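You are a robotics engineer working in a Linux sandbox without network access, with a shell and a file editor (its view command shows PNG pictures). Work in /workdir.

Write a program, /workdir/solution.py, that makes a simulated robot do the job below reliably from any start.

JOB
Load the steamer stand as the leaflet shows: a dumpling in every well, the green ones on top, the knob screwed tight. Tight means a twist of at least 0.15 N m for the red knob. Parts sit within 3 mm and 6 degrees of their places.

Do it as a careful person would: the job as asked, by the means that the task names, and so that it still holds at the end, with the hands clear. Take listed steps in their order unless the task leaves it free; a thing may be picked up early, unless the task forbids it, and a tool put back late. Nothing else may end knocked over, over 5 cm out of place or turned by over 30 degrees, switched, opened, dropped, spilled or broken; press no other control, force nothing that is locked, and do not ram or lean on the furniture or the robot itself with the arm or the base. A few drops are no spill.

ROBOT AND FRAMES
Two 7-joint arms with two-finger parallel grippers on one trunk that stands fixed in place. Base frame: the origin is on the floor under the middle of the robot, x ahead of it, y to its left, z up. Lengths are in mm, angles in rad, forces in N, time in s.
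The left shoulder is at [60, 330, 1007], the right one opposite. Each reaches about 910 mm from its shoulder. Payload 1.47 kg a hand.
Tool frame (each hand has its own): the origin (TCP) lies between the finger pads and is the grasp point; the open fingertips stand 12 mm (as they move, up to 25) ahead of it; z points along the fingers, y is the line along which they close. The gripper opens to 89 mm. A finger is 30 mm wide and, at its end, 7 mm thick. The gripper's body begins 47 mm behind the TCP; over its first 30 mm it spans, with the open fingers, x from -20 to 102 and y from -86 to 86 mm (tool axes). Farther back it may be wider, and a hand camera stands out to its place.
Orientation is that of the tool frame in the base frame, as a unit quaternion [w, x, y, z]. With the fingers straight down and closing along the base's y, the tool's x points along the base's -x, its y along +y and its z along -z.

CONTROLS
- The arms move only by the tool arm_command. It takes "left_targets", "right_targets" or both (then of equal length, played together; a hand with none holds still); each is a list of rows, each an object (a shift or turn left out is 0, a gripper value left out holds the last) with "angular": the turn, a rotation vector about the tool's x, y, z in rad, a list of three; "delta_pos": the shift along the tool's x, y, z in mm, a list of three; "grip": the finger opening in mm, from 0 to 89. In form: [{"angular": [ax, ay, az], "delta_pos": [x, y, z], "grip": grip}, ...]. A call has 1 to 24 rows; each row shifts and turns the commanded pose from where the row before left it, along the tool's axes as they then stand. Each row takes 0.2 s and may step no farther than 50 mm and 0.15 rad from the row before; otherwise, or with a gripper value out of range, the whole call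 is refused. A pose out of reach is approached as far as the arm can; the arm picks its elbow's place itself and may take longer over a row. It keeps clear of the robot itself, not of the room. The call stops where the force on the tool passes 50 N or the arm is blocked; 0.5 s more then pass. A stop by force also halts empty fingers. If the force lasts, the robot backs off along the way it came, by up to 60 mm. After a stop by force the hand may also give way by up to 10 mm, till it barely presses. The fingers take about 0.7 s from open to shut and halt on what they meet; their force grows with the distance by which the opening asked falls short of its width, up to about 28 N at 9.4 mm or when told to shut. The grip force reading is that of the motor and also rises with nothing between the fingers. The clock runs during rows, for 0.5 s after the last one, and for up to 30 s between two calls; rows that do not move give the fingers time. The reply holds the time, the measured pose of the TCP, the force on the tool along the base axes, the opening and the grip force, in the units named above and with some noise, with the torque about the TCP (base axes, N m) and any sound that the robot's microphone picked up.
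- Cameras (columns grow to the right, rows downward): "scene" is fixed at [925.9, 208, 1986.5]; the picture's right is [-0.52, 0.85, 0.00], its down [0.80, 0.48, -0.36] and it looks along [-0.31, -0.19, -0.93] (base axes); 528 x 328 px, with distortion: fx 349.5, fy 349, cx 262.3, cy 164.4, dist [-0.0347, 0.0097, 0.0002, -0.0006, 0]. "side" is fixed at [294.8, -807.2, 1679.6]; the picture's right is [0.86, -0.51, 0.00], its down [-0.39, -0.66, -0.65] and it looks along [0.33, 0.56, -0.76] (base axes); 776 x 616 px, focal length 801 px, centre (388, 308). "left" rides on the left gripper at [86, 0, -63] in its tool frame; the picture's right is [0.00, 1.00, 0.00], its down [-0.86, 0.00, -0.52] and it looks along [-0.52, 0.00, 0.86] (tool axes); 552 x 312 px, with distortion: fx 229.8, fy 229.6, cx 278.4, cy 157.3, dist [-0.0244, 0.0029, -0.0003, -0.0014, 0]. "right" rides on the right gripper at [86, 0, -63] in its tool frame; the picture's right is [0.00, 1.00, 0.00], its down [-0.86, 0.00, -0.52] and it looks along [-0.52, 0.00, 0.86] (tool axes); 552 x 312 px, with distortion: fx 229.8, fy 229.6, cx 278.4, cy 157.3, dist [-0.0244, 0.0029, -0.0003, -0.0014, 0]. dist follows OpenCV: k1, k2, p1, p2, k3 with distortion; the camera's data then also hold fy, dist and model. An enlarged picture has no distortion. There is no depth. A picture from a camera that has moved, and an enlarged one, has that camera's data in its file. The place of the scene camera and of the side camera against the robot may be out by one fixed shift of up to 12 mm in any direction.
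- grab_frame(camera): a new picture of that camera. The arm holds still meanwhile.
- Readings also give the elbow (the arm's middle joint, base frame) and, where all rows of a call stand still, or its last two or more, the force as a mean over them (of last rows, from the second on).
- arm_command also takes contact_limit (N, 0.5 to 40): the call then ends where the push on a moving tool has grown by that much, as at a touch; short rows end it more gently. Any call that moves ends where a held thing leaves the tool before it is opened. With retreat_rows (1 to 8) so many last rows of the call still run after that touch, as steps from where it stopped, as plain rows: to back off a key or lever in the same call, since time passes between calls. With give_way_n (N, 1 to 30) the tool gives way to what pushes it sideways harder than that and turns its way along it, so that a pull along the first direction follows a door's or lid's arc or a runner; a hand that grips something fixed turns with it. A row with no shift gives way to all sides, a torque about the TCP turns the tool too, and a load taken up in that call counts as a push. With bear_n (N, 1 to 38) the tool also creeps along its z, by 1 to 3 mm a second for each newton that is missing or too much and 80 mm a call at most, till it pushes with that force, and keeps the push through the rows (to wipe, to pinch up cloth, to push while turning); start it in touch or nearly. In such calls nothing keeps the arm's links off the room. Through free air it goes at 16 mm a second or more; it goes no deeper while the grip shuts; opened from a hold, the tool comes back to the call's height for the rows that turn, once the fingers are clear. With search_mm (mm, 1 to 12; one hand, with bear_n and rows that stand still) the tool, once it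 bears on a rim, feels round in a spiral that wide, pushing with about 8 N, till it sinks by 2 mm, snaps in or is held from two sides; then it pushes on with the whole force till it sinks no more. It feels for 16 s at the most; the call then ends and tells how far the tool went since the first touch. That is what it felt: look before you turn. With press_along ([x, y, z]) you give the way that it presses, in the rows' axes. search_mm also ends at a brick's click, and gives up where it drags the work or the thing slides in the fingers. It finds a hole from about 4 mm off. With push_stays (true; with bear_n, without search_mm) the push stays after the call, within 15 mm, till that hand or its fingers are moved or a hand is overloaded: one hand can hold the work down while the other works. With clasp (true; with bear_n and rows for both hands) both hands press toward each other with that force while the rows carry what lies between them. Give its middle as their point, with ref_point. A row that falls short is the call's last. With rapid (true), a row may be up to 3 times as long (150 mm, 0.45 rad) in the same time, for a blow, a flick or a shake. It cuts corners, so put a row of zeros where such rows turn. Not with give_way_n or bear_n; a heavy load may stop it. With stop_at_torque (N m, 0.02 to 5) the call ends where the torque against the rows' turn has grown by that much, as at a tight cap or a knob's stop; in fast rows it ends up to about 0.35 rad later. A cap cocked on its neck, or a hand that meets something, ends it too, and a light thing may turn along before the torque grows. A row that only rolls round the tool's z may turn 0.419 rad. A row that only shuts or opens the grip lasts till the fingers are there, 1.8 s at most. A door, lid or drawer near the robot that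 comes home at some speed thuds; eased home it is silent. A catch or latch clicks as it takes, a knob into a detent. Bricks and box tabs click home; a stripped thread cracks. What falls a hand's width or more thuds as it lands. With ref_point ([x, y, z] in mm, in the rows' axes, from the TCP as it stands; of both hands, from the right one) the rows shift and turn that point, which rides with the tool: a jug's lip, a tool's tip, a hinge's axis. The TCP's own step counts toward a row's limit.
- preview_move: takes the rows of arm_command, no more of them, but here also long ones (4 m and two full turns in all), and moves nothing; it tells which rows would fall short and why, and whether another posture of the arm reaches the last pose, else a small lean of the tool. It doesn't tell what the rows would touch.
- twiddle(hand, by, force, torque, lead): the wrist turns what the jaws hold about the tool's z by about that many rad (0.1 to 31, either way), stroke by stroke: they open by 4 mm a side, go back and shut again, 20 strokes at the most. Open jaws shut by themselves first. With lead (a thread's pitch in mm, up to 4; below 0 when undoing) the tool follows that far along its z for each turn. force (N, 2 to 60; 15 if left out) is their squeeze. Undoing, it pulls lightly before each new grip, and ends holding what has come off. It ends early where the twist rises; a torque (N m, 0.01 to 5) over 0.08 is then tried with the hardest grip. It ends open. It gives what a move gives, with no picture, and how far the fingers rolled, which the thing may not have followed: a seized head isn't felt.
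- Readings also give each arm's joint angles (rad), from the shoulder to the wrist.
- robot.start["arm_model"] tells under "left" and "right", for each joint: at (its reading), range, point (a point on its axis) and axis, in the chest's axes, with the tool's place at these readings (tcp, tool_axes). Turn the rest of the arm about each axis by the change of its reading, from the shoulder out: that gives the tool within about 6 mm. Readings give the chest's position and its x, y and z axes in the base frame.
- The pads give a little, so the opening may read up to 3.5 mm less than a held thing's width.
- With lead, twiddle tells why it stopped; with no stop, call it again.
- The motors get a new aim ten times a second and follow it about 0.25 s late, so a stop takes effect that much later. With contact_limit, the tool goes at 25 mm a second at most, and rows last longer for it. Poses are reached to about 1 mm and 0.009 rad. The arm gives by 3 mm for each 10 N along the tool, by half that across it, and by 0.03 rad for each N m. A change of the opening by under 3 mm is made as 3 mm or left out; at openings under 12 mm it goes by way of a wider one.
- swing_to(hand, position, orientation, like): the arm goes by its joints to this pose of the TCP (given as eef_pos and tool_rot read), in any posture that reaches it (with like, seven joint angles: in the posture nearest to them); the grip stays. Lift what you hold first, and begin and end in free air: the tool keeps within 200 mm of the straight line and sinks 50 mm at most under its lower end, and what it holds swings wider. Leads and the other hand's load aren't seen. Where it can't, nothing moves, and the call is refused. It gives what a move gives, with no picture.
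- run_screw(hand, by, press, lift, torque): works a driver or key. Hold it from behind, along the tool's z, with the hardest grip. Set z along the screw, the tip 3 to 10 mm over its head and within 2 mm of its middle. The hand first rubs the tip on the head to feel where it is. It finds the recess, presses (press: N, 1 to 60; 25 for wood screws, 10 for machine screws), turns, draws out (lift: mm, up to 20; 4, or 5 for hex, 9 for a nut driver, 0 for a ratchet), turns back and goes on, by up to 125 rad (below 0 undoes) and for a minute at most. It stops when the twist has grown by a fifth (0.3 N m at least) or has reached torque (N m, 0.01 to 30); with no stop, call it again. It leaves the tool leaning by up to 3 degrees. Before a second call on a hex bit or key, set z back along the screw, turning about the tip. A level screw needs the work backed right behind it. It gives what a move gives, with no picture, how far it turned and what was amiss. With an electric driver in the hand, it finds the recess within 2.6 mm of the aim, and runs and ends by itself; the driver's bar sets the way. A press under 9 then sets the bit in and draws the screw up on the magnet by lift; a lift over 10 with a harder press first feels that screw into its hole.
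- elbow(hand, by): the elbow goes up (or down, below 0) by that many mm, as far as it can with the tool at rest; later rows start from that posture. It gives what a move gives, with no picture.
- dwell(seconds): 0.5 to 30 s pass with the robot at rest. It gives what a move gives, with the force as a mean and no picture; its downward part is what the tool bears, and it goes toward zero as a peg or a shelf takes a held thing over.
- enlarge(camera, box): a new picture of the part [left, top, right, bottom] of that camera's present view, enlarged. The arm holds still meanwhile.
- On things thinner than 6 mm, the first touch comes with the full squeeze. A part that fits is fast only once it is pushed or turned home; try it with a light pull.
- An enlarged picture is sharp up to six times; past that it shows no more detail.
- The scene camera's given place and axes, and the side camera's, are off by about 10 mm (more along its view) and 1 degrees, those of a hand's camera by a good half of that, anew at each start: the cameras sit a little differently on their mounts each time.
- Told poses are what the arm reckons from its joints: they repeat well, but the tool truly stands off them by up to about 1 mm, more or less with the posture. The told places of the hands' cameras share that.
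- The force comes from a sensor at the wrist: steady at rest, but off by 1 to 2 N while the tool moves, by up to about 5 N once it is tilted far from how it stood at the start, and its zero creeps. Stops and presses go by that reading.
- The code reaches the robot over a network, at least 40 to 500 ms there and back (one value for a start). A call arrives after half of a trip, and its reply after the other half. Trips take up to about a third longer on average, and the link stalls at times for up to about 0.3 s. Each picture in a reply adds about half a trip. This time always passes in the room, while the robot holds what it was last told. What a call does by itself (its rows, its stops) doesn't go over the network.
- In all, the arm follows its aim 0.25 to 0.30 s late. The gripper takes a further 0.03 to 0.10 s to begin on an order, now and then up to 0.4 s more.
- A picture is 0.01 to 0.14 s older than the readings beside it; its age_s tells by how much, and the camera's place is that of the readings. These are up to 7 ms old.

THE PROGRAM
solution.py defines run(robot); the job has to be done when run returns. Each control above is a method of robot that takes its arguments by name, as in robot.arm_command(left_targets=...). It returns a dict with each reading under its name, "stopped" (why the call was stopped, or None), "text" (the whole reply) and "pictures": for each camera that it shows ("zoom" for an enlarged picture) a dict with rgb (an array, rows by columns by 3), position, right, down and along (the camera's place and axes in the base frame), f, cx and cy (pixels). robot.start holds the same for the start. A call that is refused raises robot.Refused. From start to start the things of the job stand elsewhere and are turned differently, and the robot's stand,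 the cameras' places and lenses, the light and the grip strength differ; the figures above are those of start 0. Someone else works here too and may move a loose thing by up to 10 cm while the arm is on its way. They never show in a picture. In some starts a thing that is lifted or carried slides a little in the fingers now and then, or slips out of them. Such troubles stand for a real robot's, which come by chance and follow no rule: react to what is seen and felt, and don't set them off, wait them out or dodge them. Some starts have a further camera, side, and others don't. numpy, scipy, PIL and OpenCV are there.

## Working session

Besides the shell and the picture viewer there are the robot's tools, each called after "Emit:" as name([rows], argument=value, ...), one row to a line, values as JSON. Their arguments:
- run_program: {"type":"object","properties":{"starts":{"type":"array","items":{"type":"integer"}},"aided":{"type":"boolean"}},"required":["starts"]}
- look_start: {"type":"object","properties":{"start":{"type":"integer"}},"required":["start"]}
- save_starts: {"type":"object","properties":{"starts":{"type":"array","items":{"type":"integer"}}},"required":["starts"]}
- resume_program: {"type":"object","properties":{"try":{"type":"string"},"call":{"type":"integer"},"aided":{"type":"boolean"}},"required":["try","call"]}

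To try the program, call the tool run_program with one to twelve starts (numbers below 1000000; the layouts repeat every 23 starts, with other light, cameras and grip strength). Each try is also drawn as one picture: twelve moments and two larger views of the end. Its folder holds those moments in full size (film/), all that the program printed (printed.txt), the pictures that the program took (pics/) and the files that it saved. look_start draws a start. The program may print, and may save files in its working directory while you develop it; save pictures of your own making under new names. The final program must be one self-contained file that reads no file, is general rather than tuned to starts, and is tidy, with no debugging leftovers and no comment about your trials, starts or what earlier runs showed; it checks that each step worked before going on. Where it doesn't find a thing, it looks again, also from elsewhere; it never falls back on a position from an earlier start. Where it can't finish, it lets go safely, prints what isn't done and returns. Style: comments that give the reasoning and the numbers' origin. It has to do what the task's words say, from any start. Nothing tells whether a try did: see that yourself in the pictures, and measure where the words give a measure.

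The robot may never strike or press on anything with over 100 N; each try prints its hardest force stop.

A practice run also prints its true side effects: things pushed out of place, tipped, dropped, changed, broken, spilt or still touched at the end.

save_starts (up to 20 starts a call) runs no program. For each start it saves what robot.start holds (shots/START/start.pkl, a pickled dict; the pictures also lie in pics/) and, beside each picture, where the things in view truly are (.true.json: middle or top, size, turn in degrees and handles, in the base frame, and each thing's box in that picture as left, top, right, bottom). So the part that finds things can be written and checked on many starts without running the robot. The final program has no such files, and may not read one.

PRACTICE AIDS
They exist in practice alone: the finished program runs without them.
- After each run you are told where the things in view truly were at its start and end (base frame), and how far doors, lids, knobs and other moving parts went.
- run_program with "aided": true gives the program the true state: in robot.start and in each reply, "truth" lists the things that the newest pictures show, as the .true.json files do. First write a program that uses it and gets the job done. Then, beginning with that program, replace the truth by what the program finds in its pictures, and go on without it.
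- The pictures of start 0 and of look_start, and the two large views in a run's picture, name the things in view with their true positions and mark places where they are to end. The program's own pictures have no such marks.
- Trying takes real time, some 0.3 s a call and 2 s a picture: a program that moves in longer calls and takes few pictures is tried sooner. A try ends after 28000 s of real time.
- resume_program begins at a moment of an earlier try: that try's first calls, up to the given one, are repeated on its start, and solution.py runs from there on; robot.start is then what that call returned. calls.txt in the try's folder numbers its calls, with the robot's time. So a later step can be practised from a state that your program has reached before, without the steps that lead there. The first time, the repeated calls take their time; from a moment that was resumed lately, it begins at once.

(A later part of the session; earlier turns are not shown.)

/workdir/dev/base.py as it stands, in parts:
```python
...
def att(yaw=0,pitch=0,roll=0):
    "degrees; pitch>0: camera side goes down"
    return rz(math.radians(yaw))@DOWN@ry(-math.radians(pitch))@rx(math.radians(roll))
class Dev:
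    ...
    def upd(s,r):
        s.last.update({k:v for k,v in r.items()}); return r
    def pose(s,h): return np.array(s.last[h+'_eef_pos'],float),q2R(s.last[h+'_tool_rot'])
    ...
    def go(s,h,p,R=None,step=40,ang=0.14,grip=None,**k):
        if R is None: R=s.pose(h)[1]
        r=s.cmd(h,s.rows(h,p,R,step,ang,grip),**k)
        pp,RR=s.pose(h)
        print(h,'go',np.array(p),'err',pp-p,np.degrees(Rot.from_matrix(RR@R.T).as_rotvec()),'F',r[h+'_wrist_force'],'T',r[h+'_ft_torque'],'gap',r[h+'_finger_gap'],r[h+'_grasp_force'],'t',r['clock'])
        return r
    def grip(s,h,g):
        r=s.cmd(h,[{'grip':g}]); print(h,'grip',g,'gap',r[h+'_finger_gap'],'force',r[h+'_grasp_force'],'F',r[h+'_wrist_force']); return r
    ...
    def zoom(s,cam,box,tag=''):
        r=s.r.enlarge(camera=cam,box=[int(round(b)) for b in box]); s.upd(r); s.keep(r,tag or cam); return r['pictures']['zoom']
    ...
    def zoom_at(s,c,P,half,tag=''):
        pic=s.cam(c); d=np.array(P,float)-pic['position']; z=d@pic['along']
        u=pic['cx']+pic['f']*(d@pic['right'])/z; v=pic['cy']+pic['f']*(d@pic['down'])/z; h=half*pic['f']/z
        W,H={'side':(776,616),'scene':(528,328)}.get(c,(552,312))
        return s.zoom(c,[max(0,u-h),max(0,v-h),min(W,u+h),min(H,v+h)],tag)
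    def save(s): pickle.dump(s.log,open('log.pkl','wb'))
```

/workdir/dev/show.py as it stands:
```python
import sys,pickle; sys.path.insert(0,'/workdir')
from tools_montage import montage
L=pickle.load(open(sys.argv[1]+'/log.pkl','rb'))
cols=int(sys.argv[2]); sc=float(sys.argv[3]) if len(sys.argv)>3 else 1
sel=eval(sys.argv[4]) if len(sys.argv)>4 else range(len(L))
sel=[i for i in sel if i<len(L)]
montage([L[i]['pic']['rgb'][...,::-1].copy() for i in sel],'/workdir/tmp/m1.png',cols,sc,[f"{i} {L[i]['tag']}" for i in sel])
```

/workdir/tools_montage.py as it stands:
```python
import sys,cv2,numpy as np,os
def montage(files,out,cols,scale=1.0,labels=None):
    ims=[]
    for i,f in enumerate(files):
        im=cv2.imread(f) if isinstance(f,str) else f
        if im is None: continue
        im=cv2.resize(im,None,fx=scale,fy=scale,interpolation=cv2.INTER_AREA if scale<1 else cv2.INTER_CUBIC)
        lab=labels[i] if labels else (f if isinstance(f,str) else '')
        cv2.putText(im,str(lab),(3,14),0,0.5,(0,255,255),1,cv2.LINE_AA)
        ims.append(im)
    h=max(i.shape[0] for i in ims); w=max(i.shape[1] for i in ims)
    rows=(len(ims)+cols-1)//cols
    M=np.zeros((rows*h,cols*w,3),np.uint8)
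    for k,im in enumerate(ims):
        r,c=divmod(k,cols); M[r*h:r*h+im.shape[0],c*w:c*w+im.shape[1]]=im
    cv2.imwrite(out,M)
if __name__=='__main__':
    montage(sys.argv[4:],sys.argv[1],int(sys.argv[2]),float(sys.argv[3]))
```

View /workdir/tmp/m1.png

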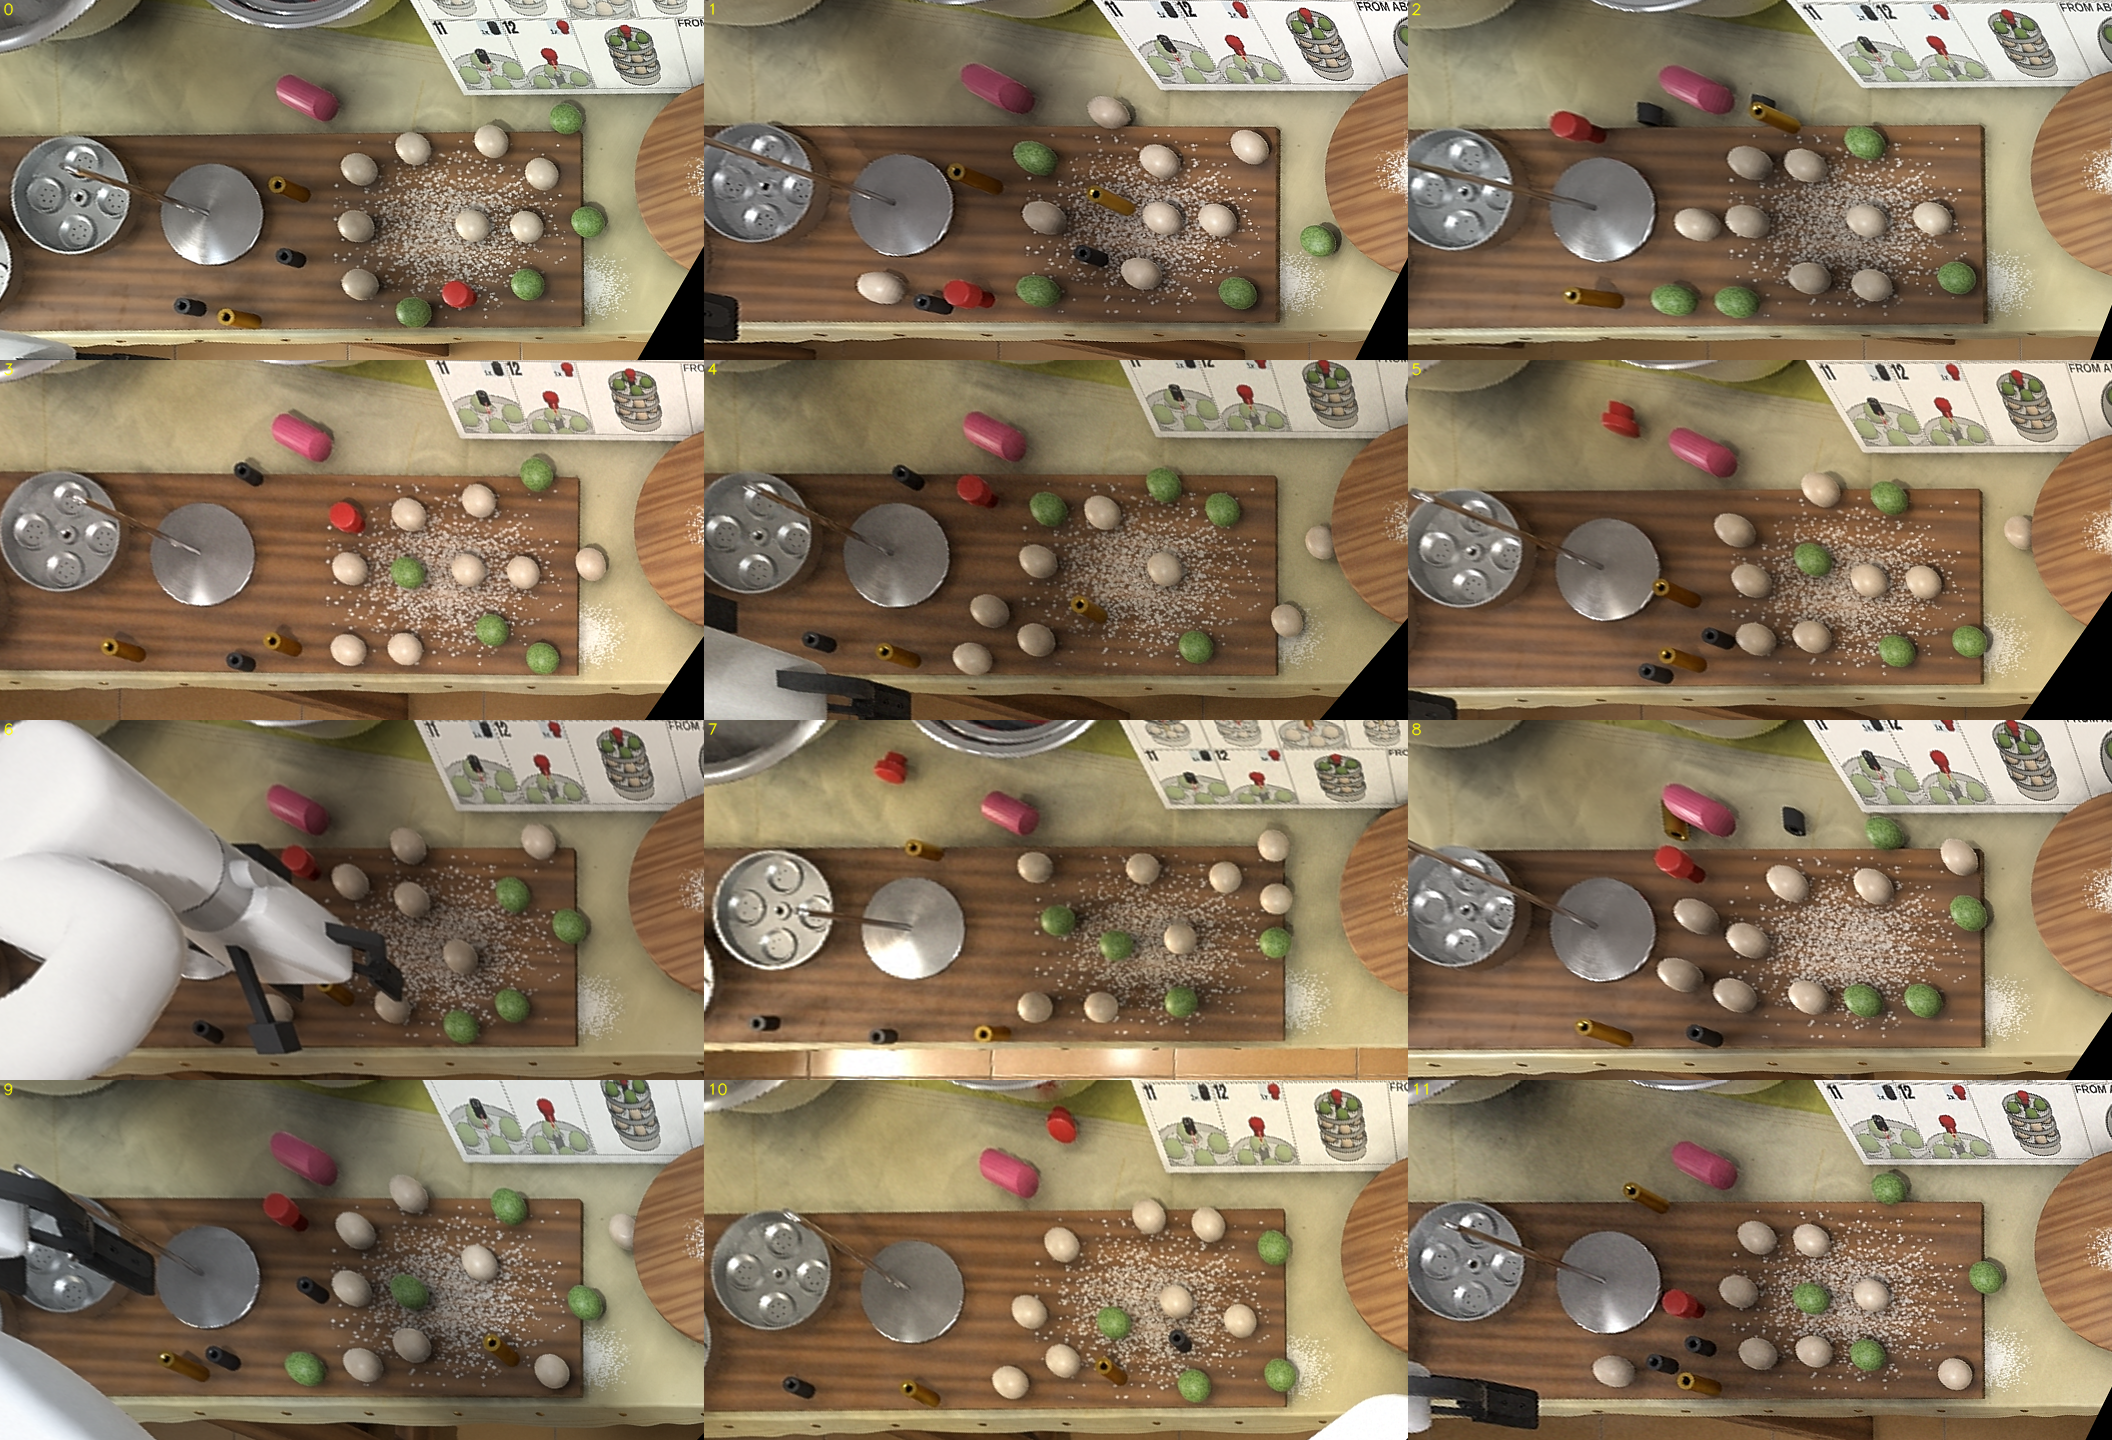

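View /workdir/tmp/m2.png

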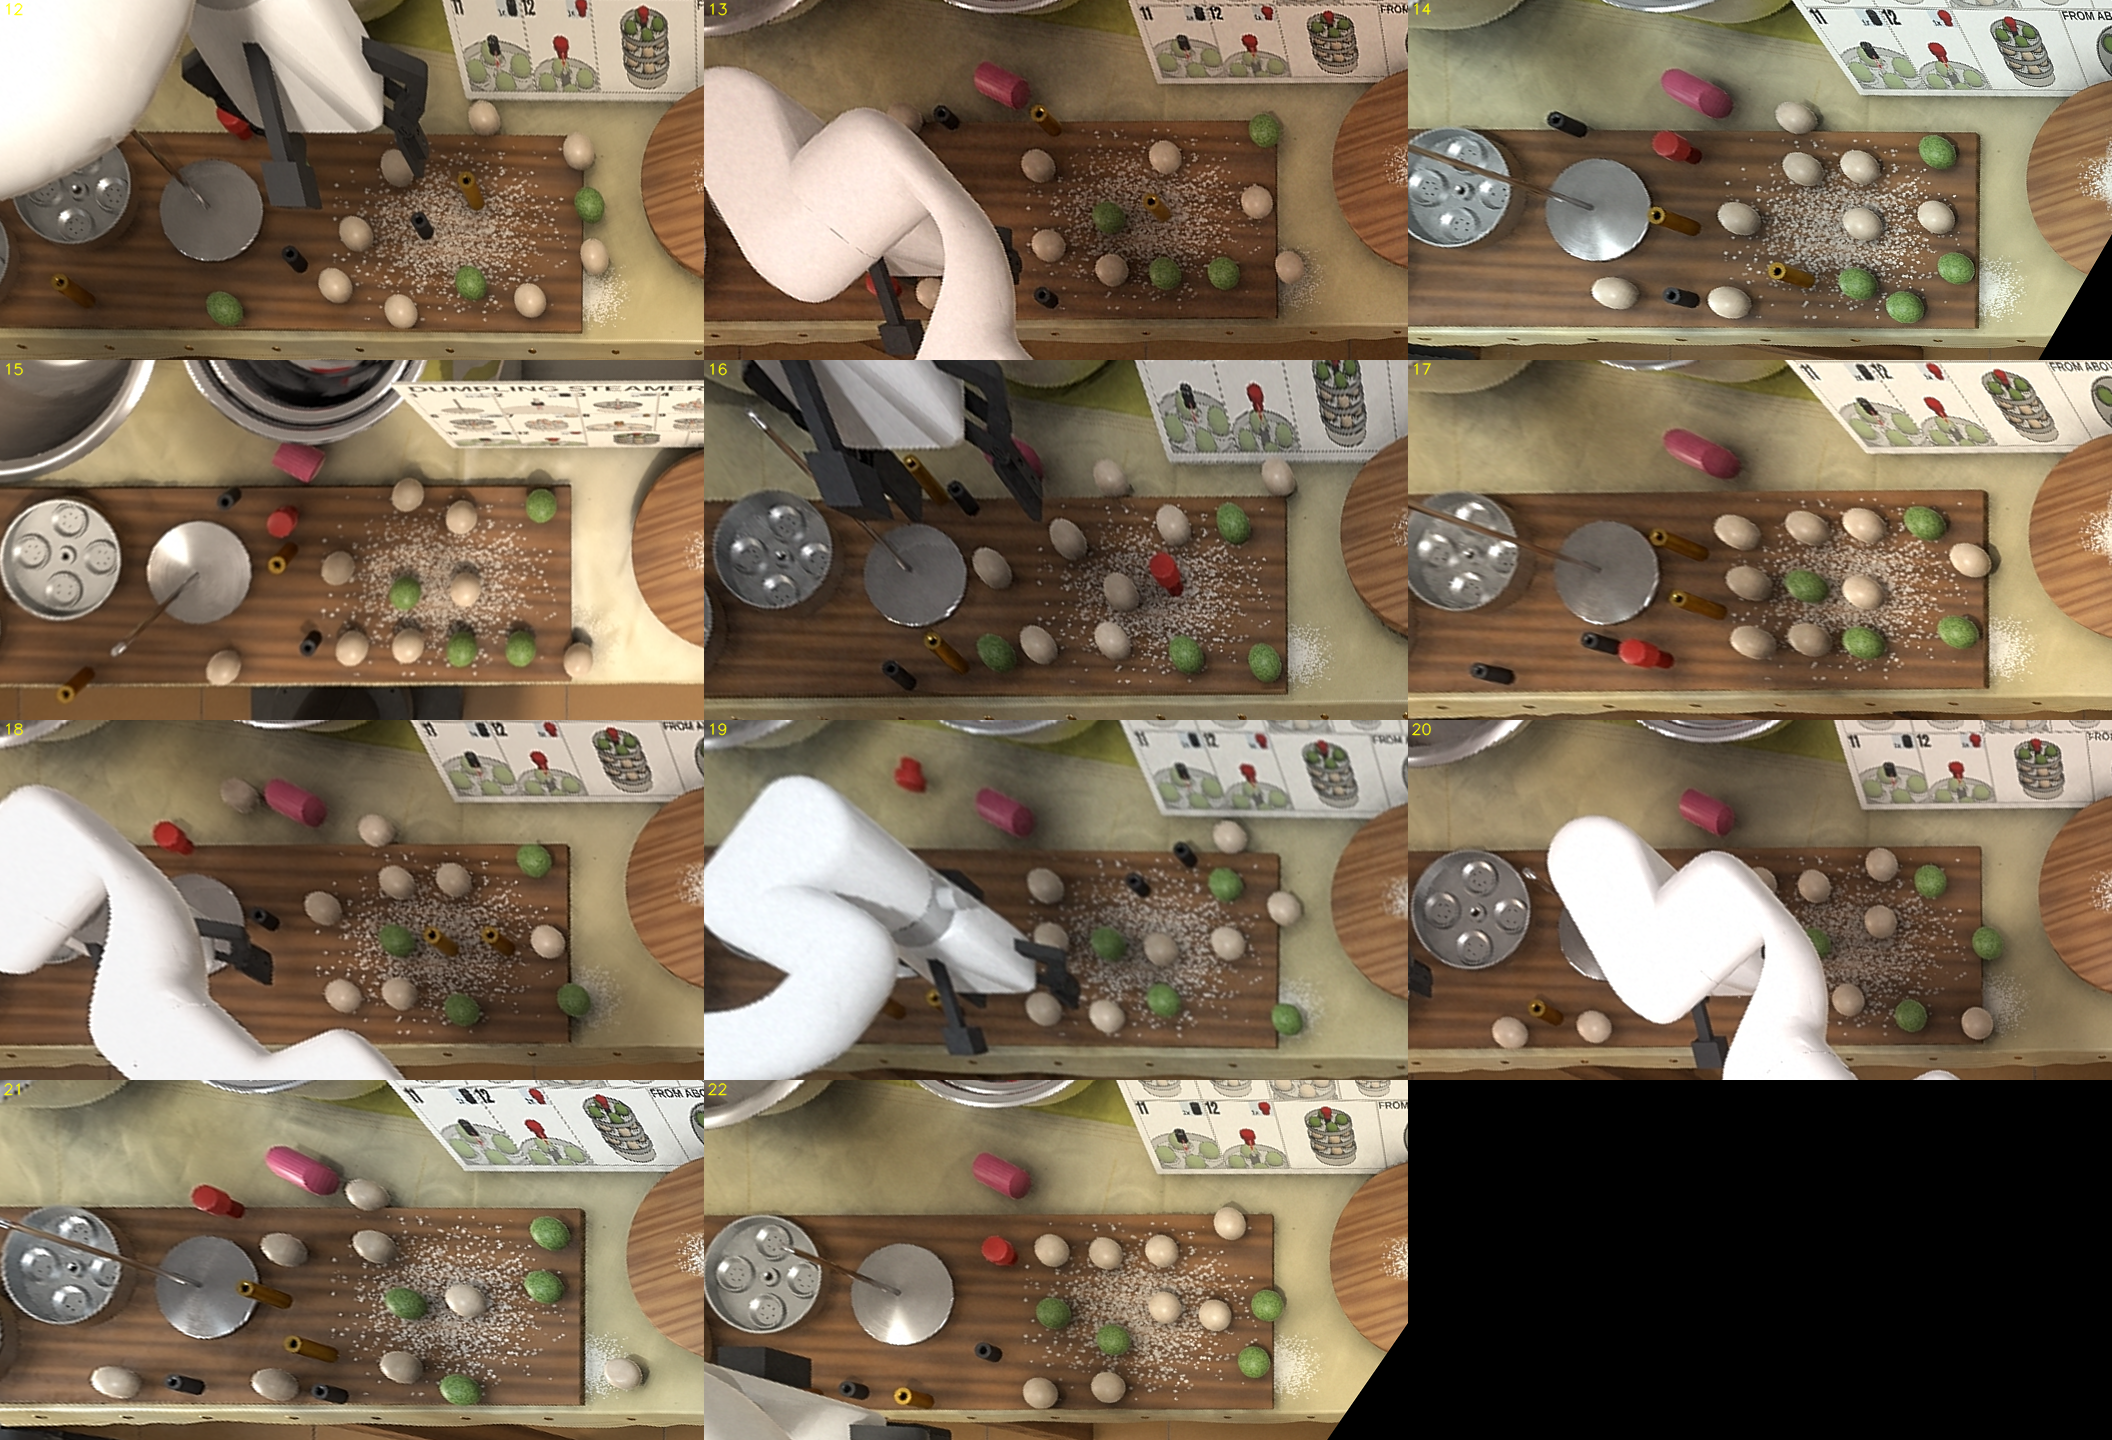

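```bash
cd /workdir; cat > dev/e6.py <<'E'
def side(d,P,half=110,tag='side'): d.zoom_at('side',P,half,tag)
def put(d,h,R,off,P,**k): return d.go(h,np.array(P,float)-R@off,R,**k)
def force(d,h,t=.5):
    r=d.upd(d.r.dwell(seconds=t)); print('   F',r[h+'_mean force'],r[h+'_ft_torque'],r[h+'_eef_pos'],'gap',r[h+'_finger_gap'],r[h+'_grasp_force']); return r
def spacer(d,S,P,hgt,seat,pitch=33,yaw=0,err=(0,0)):
    R=att(0,pitch); off=np.array([0,0,15.]); g=max(18,hgt-12)
    put(d,'right',R,off,[*P,1000],grip=34); put(d,'right',R,off,[*P,769+g+30]); put(d,'right',R,off,[*P,769+g],step=10); force(d,'right')
    d.grip('right',0); put(d,'right',R,off,[*P,960+g]); R=att(yaw,pitch)
    S=np.array(S)+err
    put(d,'right',R,off,[*S,943+g]); put(d,'right',R,off,[*S,943+g]); force(d,'right'); d.zoom('right',[218,130,338,250],'spacer')
    r=put(d,'right',R,off,[*S,915+g],step=4,contact_limit=4); force(d,'right')
    if 915>seat: r=put(d,'right',R,off,[*S,seat+g-3],step=10,contact_limit=4); force(d,'right')
    side(d,[*S,860])
    d.grip('right',28); p,R=d.pose('right'); d.go('right',p-R[:,2]*50,R); d.go('right',p-R[:,2]*50+[0,0,1000-p[2]]); d.go('right',[480,-150,1000])
def plate(d,S,P,phi,seat):
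    u=lambda a:np.array([math.cos(math.radians(a)),math.sin(math.radians(a))])
    R=att(phi-90); off=np.array([0,-72,24.6])
    put(d,'left',R,off,[*P,1000],grip=14); put(d,'left',R,off,[*P,800]); put(d,'left',R,off,[*P,773.7],step=8); force(d,'left')
    d.zoom('left',[0,60,300,312],'plate0')
    d.grip('left',0); put(d,'left',R,off,[*P,800],step=10); force(d,'left'); d.zoom('left',[0,60,300,312],'plate1')
    put(d,'left',R,off,[*P,965]); R=att(90); put(d,'left',R,off,[*S,965]); put(d,'left',R,off,[*S,948]); force(d,'left'); d.zoom('left',[0,60,300,312],'plate2')
    put(d,'left',R,off,[*S,920],step=4,contact_limit=3); force(d,'left')
    put(d,'left',R,off,[*S,seat+4.7-3],step=10,contact_limit=3); force(d,'left'); side(d,[*S,860])
    d.grip('left',12); p,R=d.pose('left'); d.go('left',p+[0,0,25],step=10); d.go('left',[p[0]-20,p[1],1000]); d.go('left',[450,350,1000]); side(d,[*S,860])
def dumpling(d,S,P,well,floor,pitch=18):
    R=att(0,pitch); off=np.array([4,0,18.]); W=np.array(S)+43*np.array([math.cos(math.radians(well)),math.sin(math.radians(well))])
    put(d,'right',R,off,[*P,1000],grip=48); put(d,'right',R,off,[*P,810]); put(d,'right',R,off,[*P,781],step=10); d.grip('right',34)
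    put(d,'right',R,off,[*P,980]); psi=well-180; psi=psi-360 if psi>0 else psi
    if psi<-170: put(d,'right',att(psi/2,pitch),off,[*P,980])
    R=att(psi,pitch); put(d,'right',R,off,[*W,980]); put(d,'right',R,off,[*W,floor+30]); force(d,'right'); put(d,'right',R,off,[*W,floor+14.5],step=5); force(d,'right')
    d.grip('right',44); put(d,'right',R,off,[*W,980]); side(d,[*S,860]); put(d,'right',att(psi/2,pitch),off,[500,-150,1000])
def run(robot):
    d=Dev(robot); S=[578,40]
    d.go('left',[450,350,1000])
    spacer(d,S,[521,-64],22,774)
    plate(d,S,[600,204],130,796)
    dumpling(d,S,[487,-151],135,799)
    dumpling(d,S,[559,-146],225,799)
    dumpling(d,S,[630,-151],315,799)
    d.save()
E
cat dev/base.py dev/e6.py > solution.py
```

```text
(no output)
```

Emit:
run_program(starts=[0], aided=true)

```text
start 0: the program ran to its end; ended at 133 s after 88 calls; force stops 0; side effects: none; picture: runs/012_start0/film.png
truly, at the start (base frame, mm): steamer stand middle [578.0, 40.0, 853.0], turned -90.0 degrees; short spacer middle [521.0, -64.0, 780.0], turned 129.0 degrees; steamer plate middle [631.0, 582.0, 777.0], turned -67.0 degrees; wheat dumpling middle [630.0, -151.0, 783.0], turned 73.0 degrees; wheat dumpling middle [559.0, -291.0, 783.0], turned 71.0 degrees; wheat dumpling middle [487.0, -151.0, 783.0], turned 104.0 degrees; wheat dumpling middle [655.0, -218.0, 783.0], turned 77.0 degrees; long spacer middle [444.0, -7.0, 788.0], turned 24.0 degrees; steamer plate middle [516.0, 352.0, 777.0], turned -70.0 degrees; wheat dumpling middle [557.0, -358.0, 783.0], turned 71.0 degrees; wheat dumpling middle [622.0, -377.0, 783.0], turned 96.0 degrees; wheat dumpling middle [663.0, -315.0, 783.0], turned -125.0 degrees; wheat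 dumpling middle [559.0, -146.0, 783.0], turned -101.0 degrees; long spacer middle [603.0, -70.0, 788.0], turned -90.0 degrees; steamer plate middle [600.0, 204.0, 777.0], turned -50.0 degrees; spinach dumpling middle [693.0, -405.0, 779.0], turned 142.0 degrees
truly, at the end (base frame, mm): steamer stand middle [575.0, 40.0, 853.0], turned -90.0 degrees; short spacer middle [574.0, 40.0, 792.0], turned 130.0 degrees; steamer plate middle [631.0, 582.0, 777.0], turned -67.0 degrees; wheat dumpling middle [607.0, 12.0, 821.0], turned -152.0 degrees; wheat dumpling middle [559.0, -291.0, 783.0], turned 71.0 degrees; wheat dumpling middle [542.0, 68.0, 821.0], turned 64.0 degrees; wheat dumpling middle [655.0, -218.0, 783.0], turned 77.0 degrees; long spacer middle [444.0, -7.0, 788.0], turned 24.0 degrees; steamer plate middle [516.0, 352.0, 777.0], turned -70.0 degrees; wheat dumpling middle [557.0, -358.0, 783.0], turned 71.0 degrees; wheat dumpling middle [622.0, -377.0, 783.0], turned 96.0 degrees; wheat dumpling middle [663.0, -315.0, 783.0], turned -125.0 degrees; wheat dumpling middle [546.0, 9.0, 821.0], turned -57.0 degrees; long spacer middle [603.0, -70.0, 788.0], turned -90.0 degrees; steamer plate middle [575.0, 41.0, 811.0], turned 4.0 degrees; spinach dumpling middle [693.0, -405.0, 779.0], turned 142.0 degrees
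[ 0.17  0.02 -0.21] F [-0.2, -0.1, -0.3] T [-0.02, -0.02, 0.0] gap 34.7 2.1 t 91.3
right go [546.35   8.35 847.36] err [-0.25  0.15  0.04] [ 0.17  0.02 -0.21] F [0.1, -0.1, -0.8] T [0.02, 0.0, 0.02] gap 34.7 1.9 t 92.7
   F [-0.03, 0.07, -0.69] [-0.02, 0.0, 0.02] [545.8, 9.1, 847.3] gap 34.7 1.8
right go [546.35   8.35 831.86] err [ 0.15 -0.55  0.04] [-0.39 -0.21 -0.09] F [-0.7, -0.9, 0.3] T [0.01, 0.01, 0.02] gap 34.4 1.9 t 95.1
   F [-0.58, -1.0, 0.19] [0.02, -0.01, 0.02] [546.4, 8.0, 832.1] gap 34.7 1.7
right grip 44 gap 44.5 force 0.1 F [-0.3, -0.1, -0.2]
right go [546.35   8.35 998.36] err [ 0.85 -0.35  0.54] [-0.04  0.18 -0.11] F [0.0, 0.0, -0.5] T [-0.01, -0.01, 0.01] gap 44.5 0.0 t 98.8
right go [ 501.62 -149.33 1018.36] err [-0.22 -0.37 -1.26] [0.4  0.14 0.08] F [0.3, 0.0, -0.6] T [-0.02, 0.07, -0.01] gap 44.5 0.2 t 103.8
right go [ 628.24 -151.   1018.36] err [-0.04  0.6   0.34] [-0.32 -0.06 -0.17] F [-0.6, -0.4, 0.2] T [0.05, -0.06, 0.05] gap 48.3 0.1 t 108.6
right go [ 628.24 -151.    828.36] err [0.76 0.   0.54] [ 0.28 -0.19 -0.3 ] F [0.3, -0.4, 0.2] T [0.05, 0.04, 0.05] gap 48.3 0.1 t 110.1
right go [ 628.24 -151.    799.36] err [-0.04 -0.7   0.24] [-0.15 -0.19  0.21] F [-0.7, -0.4, 0.1] T [0.05, -0.08, 0.05] gap 48.3 0.1 t 112.1
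right grip 34 gap 35.2 force 1.2 F [-0.7, -0.3, 0.7]
right go [ 628.24 -151.    998.36] err [ 1.26  0.   -0.56] [-0.04  0.51  0.23] F [-0.5, -0.5, -0.3] T [0.06, -0.05, 0.04] gap 34.7 1.0 t 114.7
right go [ 630.67 -149.38  998.36] err [-0.07  0.08 -0.26] [-0.12 -0.13 -0.35] F [0.1, -0.5, 0.4] T [0.08, 0.01, -0.02] gap 34.7 1.6 t 118.2
right go [609.65   8.35 998.36] err [  14.95 -124.45   -0.66] [-0.37 -0.46 88.27] F [0.4, -0.2, 0.1] T [0.02, 0.04, -0.02] gap 34.7 1.8 t 119.7
right go [609.65   8.35 847.36] err [-0.55  0.05  0.14] [ 0.19  0.11 -0.03] F [0.5, 0.4, -1.0] T [-0.06, 0.08, 0.02] gap 34.7 1.8 t 122.8
   F [0.34, 0.29, -0.68] [-0.05, 0.06, 0.01] [609.0, 8.4, 847.8] gap 34.7 2.5
right go [609.65   8.35 831.86] err [ 0.15 -0.05  0.24] [0.2  0.09 0.11] F [0.7, 0.5, 0.3] T [-0.07, 0.08, 0.03] gap 34.7 1.3 t 125.2
   F [0.72, 0.24, 0.1] [-0.05, 0.09, 0.03] [609.7, 8.4, 832.1] gap 34.7 1.2
right grip 44 gap 43.5 force 0.1 F [0.6, 0.5, 0.0]
right go [609.65   8.35 998.36] err [-0.65  1.15 -0.46] [-0.39 -0.04 -0.05] F [0.0, 0.5, -0.3] T [-0.07, 0.01, 0.0] gap 43.5 0.0 t 129.0
right go [ 500.67 -148.38 1018.36] err [ 0.43  0.48 -0.56] [ 0.13  0.34 -0.27] F [0.5, -0.3, 0.4] T [0.05, 0.06, -0.02] gap 43.5 0.1 t 132.7
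```

```bash
cd /workdir; head -48 runs/012_start0/printed.txt | cut -c1-210; python3 dev/show.py runs/012_start0 4 0.8
```

```text
left go [ 450  350 1000] err [-0.3  0.2 -0.3] [-0.11  0.11 -0.11] F [-0.4, -0.7, 0.4] T [0.11, -0.06, 0.02] gap 88.8 0.1 t 2.2
right go [ 512.83  -64.   1012.58] err [-0.03  0.4   0.32] [0.19 0.01 0.17] F [0.0, -1.0, 0.5] T [0.1, 0.05, 0.12] gap 34.4 0.0 t 4.0
right go [512.83 -64.   829.58] err [ 0.47 -0.5  -0.08] [ 0.  -0.1  0. ] F [-0.7, -0.9, 0.4] T [0.11, -0.02, 0.12] gap 34.4 0.1 t 5.6
right go [512.83 -64.   799.58] err [ 0.07 -0.4  -0.88] [-0.03  0.01  0.11] F [-0.4, -0.7, 0.4] T [0.09, 0.01, 0.11] gap 34.4 0.1 t 6.7
   F [-0.41, -0.85, 0.52] [0.11, 0.03, 0.12] [512.6, -64.3, 798.9] gap 34.4 0.0
right grip 0 gap 20.0 force 28.6 F [-0.5, -0.9, 0.5]
right go [512.83 -64.   990.58] err [-0.43  0.9   0.82] [-0.14  0.12  0.08] F [-0.3, -1.0, 0.0] T [0.12, 0.0, 0.12] gap 20.0 28.2 t 10.7
right go [569.83  40.   973.58] err [ 1.47  0.2  -1.08] [ 0.02 -0.1  -0.47] F [-0.4, -0.9, 0.1] T [0.1, 0.01, 0.11] gap 20.0 27.8 t 12.0
right go [569.83  40.   973.58] err [-0.03 -0.6   0.72] [ 0.  -0.1  0. ] F [-0.4, -0.7, 0.1] T [0.08, -0.01, 0.1] gap 20.0 28.5 t 12.8
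   F [-0.39, -0.79, 0.13] [0.08, -0.01, 0.1] [569.9, 39.5, 974.3] gap 20.0 28.2
right go [569.83  40.   945.58] err [-0.73  0.   -0.78] [ 0.  -0.1  0. ] F [-0.3, -0.8, 0.4] T [0.1, 0.03, 0.11] gap 20.0 27.1 t 16.2
   F [-0.33, -1.04, 0.13] [0.1, 0.02, 0.11] [569.0, 40.2, 945.0] gap 20.0 27.8
STOPPED stopped in row 15 (right hand): the force on the tool changed by as much as was asked; the commanded pose now lies on the row's line, as far along as the tool got
right go [569.83  40.   801.58] err [-0.93  0.8   9.42] [ 0.  -0.1  0. ] F [0.0, -0.5, 0.7] T [0.04, 0.08, 0.08] gap 20.0 27.6 t 23.6
   F [0.1, -0.46, 0.8] [0.07, 0.1, 0.1] [568.8, 40.6, 811.0] gap 20.0 27.9
right grip 28 gap 28.0 force 0.1 F [-0.4, -0.5, 0.2]
right go [542.06  40.46 853.16] err [-0.16 -0.76 -0.46] [ 0.11 -0.03  0.03] F [-0.6, -0.7, 0.2] T [0.07, -0.03, 0.09] gap 28.0 0.0 t 26.8
right go [ 542.06   40.46 1042.06] err [-0.46 -0.46  0.74] [ 0.    0.03 -0.  ] F [-0.3, -0.5, 0.0] T [0.04, 0.0, 0.07] gap 28.0 0.1 t 28.3
right go [ 480 -150 1000] err [ 0.1  0.  -1.3] [ 0.14 -0.03 -0.08] F [-0.3, -0.8, 0.4] T [0.09, 0.03, 0.1] gap 28.0 0.2 t 30.3
left go [ 553.72  259.16 1024.6 ] err [ 0.58 -0.26  0.  ] [ 0.36  0.01 -0.01] F [0.2, -0.3, -0.3] T [0.05, 0.01, -0.01] gap 13.6 0.0 t 32.0
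left go [553.72 259.16 824.6 ] err [ 0.18 -0.86  0.9 ] [-0.36 -0.01 -0.12] F [0.2, -0.4, 0.5] T [0.02, 0.03, 0.0] gap 13.6 0.1 t 33.8
left go [553.72 259.16 798.3 ] err [-0.92  0.04 -0.5 ] [-0.4   0.1  -0.12] F [0.0, -0.1, -0.3] T [0.02, 0.01, 0.0] gap 13.6 0.0 t 35.2
   F [-0.02, -0.01, 0.05] [-0.01, 0.01, 0.01] [552.8, 259.0, 797.9] gap 13.6 0.1
left grip 0 gap 6.4 force 27.4 F [0.2, -0.4, 1.0]
left go [553.72 259.16 824.6 ] err [-0.72 -0.26 -0.9 ] [0.57 0.45 0.35] F [-0.2, -0.1, -1.4] T [0.1, 0.05, 0.0] gap 6.1 27.5 t 38.5
   F [-0.02, -0.11, -1.31] [0.08, 0.07, 0.0] [553.4, 258.9, 824.1] gap 6.1 27.3
left go [553.72 259.16 989.6 ] err [-0.32  1.54 -0.1 ] [-0.29  0.14 -0.12] F [-0.1, 0.1, -1.3] T [0.06, 0.04, 0.0] gap 6.1 27.4 t 41.4
left go [506.   40.  989.6] err [ 0.9 -0.6  0.2] [-0.08 -0.08  0.08] F [0.0, -0.1, -1.0] T [0.03, 0.09, 0.0] gap 6.1 27.2 t 43.4
left go [506.   40.  972.6] err [ 0.4 -0.4  1. ] [-0.16 -0.32  0.  ] F [-0.1, -0.2, 0.7] T [0.01, -0.02, 0.0] gap 6.1 27.0 t 44.1
   F [0.4, -0.21, 0.56] [0.01, -0.06, -0.01] [506.1, 39.8, 973.3] gap 6.1 27.1
STOPPED stopped in row 3 (left hand): the force on the tool changed by as much as was asked; the commanded pose now lies on the row's line, as far along as the tool got
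left go [506.   40.  944.6] err [-0.7 -0.7 26.7] [-0.   -0.16  0.16] F [-0.6, 0.3, 0.4] T [0.0, -0.03, 0.02] gap 6.1 27.3 t 46.4
   F [-0.63, 0.21, 0.24] [0.0, -0.01, 0.01] [505.5, 39.3, 971.6] gap 6.1 28.2
STOPPED stopped in row 2 (left hand): the force on the tool changed by as much as was asked; the commanded pose now lies on the row's line, as far along as the tool got
left go [506.   40.  822.3] err [  0.1   0.7 146.4] [ 0.08 -0.57  0.16] F [2.5, 0.5, -1.4] T [0.06, 0.01, 0.05] gap 6.1 27.6 t 48.5
   F [2.31, 0.94, -1.07] [0.06, 0.03, 0.09] [506.2, 40.2, 968.6] gap 6.1 27.0
left grip 12 gap 12.0 force 0.1 F [0.1, 0.2, 0.2]
left go [505.6  39.7 993.6] err [-0.2  0.4  0.4] [ 0.   -0.16  0.  ] F [0.1, -0.1, -0.1] T [0.02, 0.03, 0.0] gap 12.0 0.0 t 51.9
left go [ 485.6   39.7 1000. ] err [ 0.3  0.2 -0.5] [ 0.   -0.   -0.16] F [0.4, 0.4, 0.1] T [-0.05, 0.07, 0.01] gap 12.0 0.0 t 52.6
left go [ 450  350 1000] err [0.  0.1 1.4] [-0.16  0.16  0.16] F [0.1, 0.1, 0.1] T [-0.01, 0.01, 0.0] gap 12.0 0.0 t 55.0
right go [ 485.24 -151.   1018.36] err [-0.04 -0.2  -1.06] [-0.21 -0.06 -0.15] F [-0.2, -0.4, 0.2] T [0.05, 0.0, 0.04] gap 48.0 0.1 t 56.0
right go [ 485.24 -151.    828.36] err [ 0.16 -0.1   1.74] [0.3  0.05 0.28] F [-0.4, -0.3, 0.2] T [0.04, -0.03, 0.05] gap 48.0 0.1 t 57.8
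right go [ 485.24 -151.    799.36] err [-0.34  0.4  -0.76] [-0.21 -0.19 -0.15] F [-0.4, -0.7, -0.1] T [0.09, -0.04, 0.06] gap 48.0 0.0 t 59.1
right grip 34 gap 34.7 force 1.8 F [-0.5, -0.3, 0.5]
right go [ 485.24 -151.    998.36] err [ 0.36 -0.9  -0.66] [ 0.24  0.17 -0.08] F [-0.5, -0.2, -0.1] T [0.01, -0.05, 0.02] gap 34.7 1.5 t 61.7
right go [546.35  71.65 998.36] err [-0.05 -0.25 -0.26] [ 0.02  0.05 -0.14] F [-0.1, -0.3, 1.5] T [0.09, 0.05, 0.04] gap 34.7 1.7 t 63.5
right go [546.35  71.65 847.36] err [0.65 0.55 0.84] [ 0.01 -0.18  0.15] F [0.3, -0.8, 0.6] T [0.15, 0.09, 0.04] gap 34.7 1.7 t 64.9
   F [0.05, -0.78, 0.34] [0.12, 0.06, 0.04] [546.7, 71.9, 847.8] gap 34.7 1.7
```

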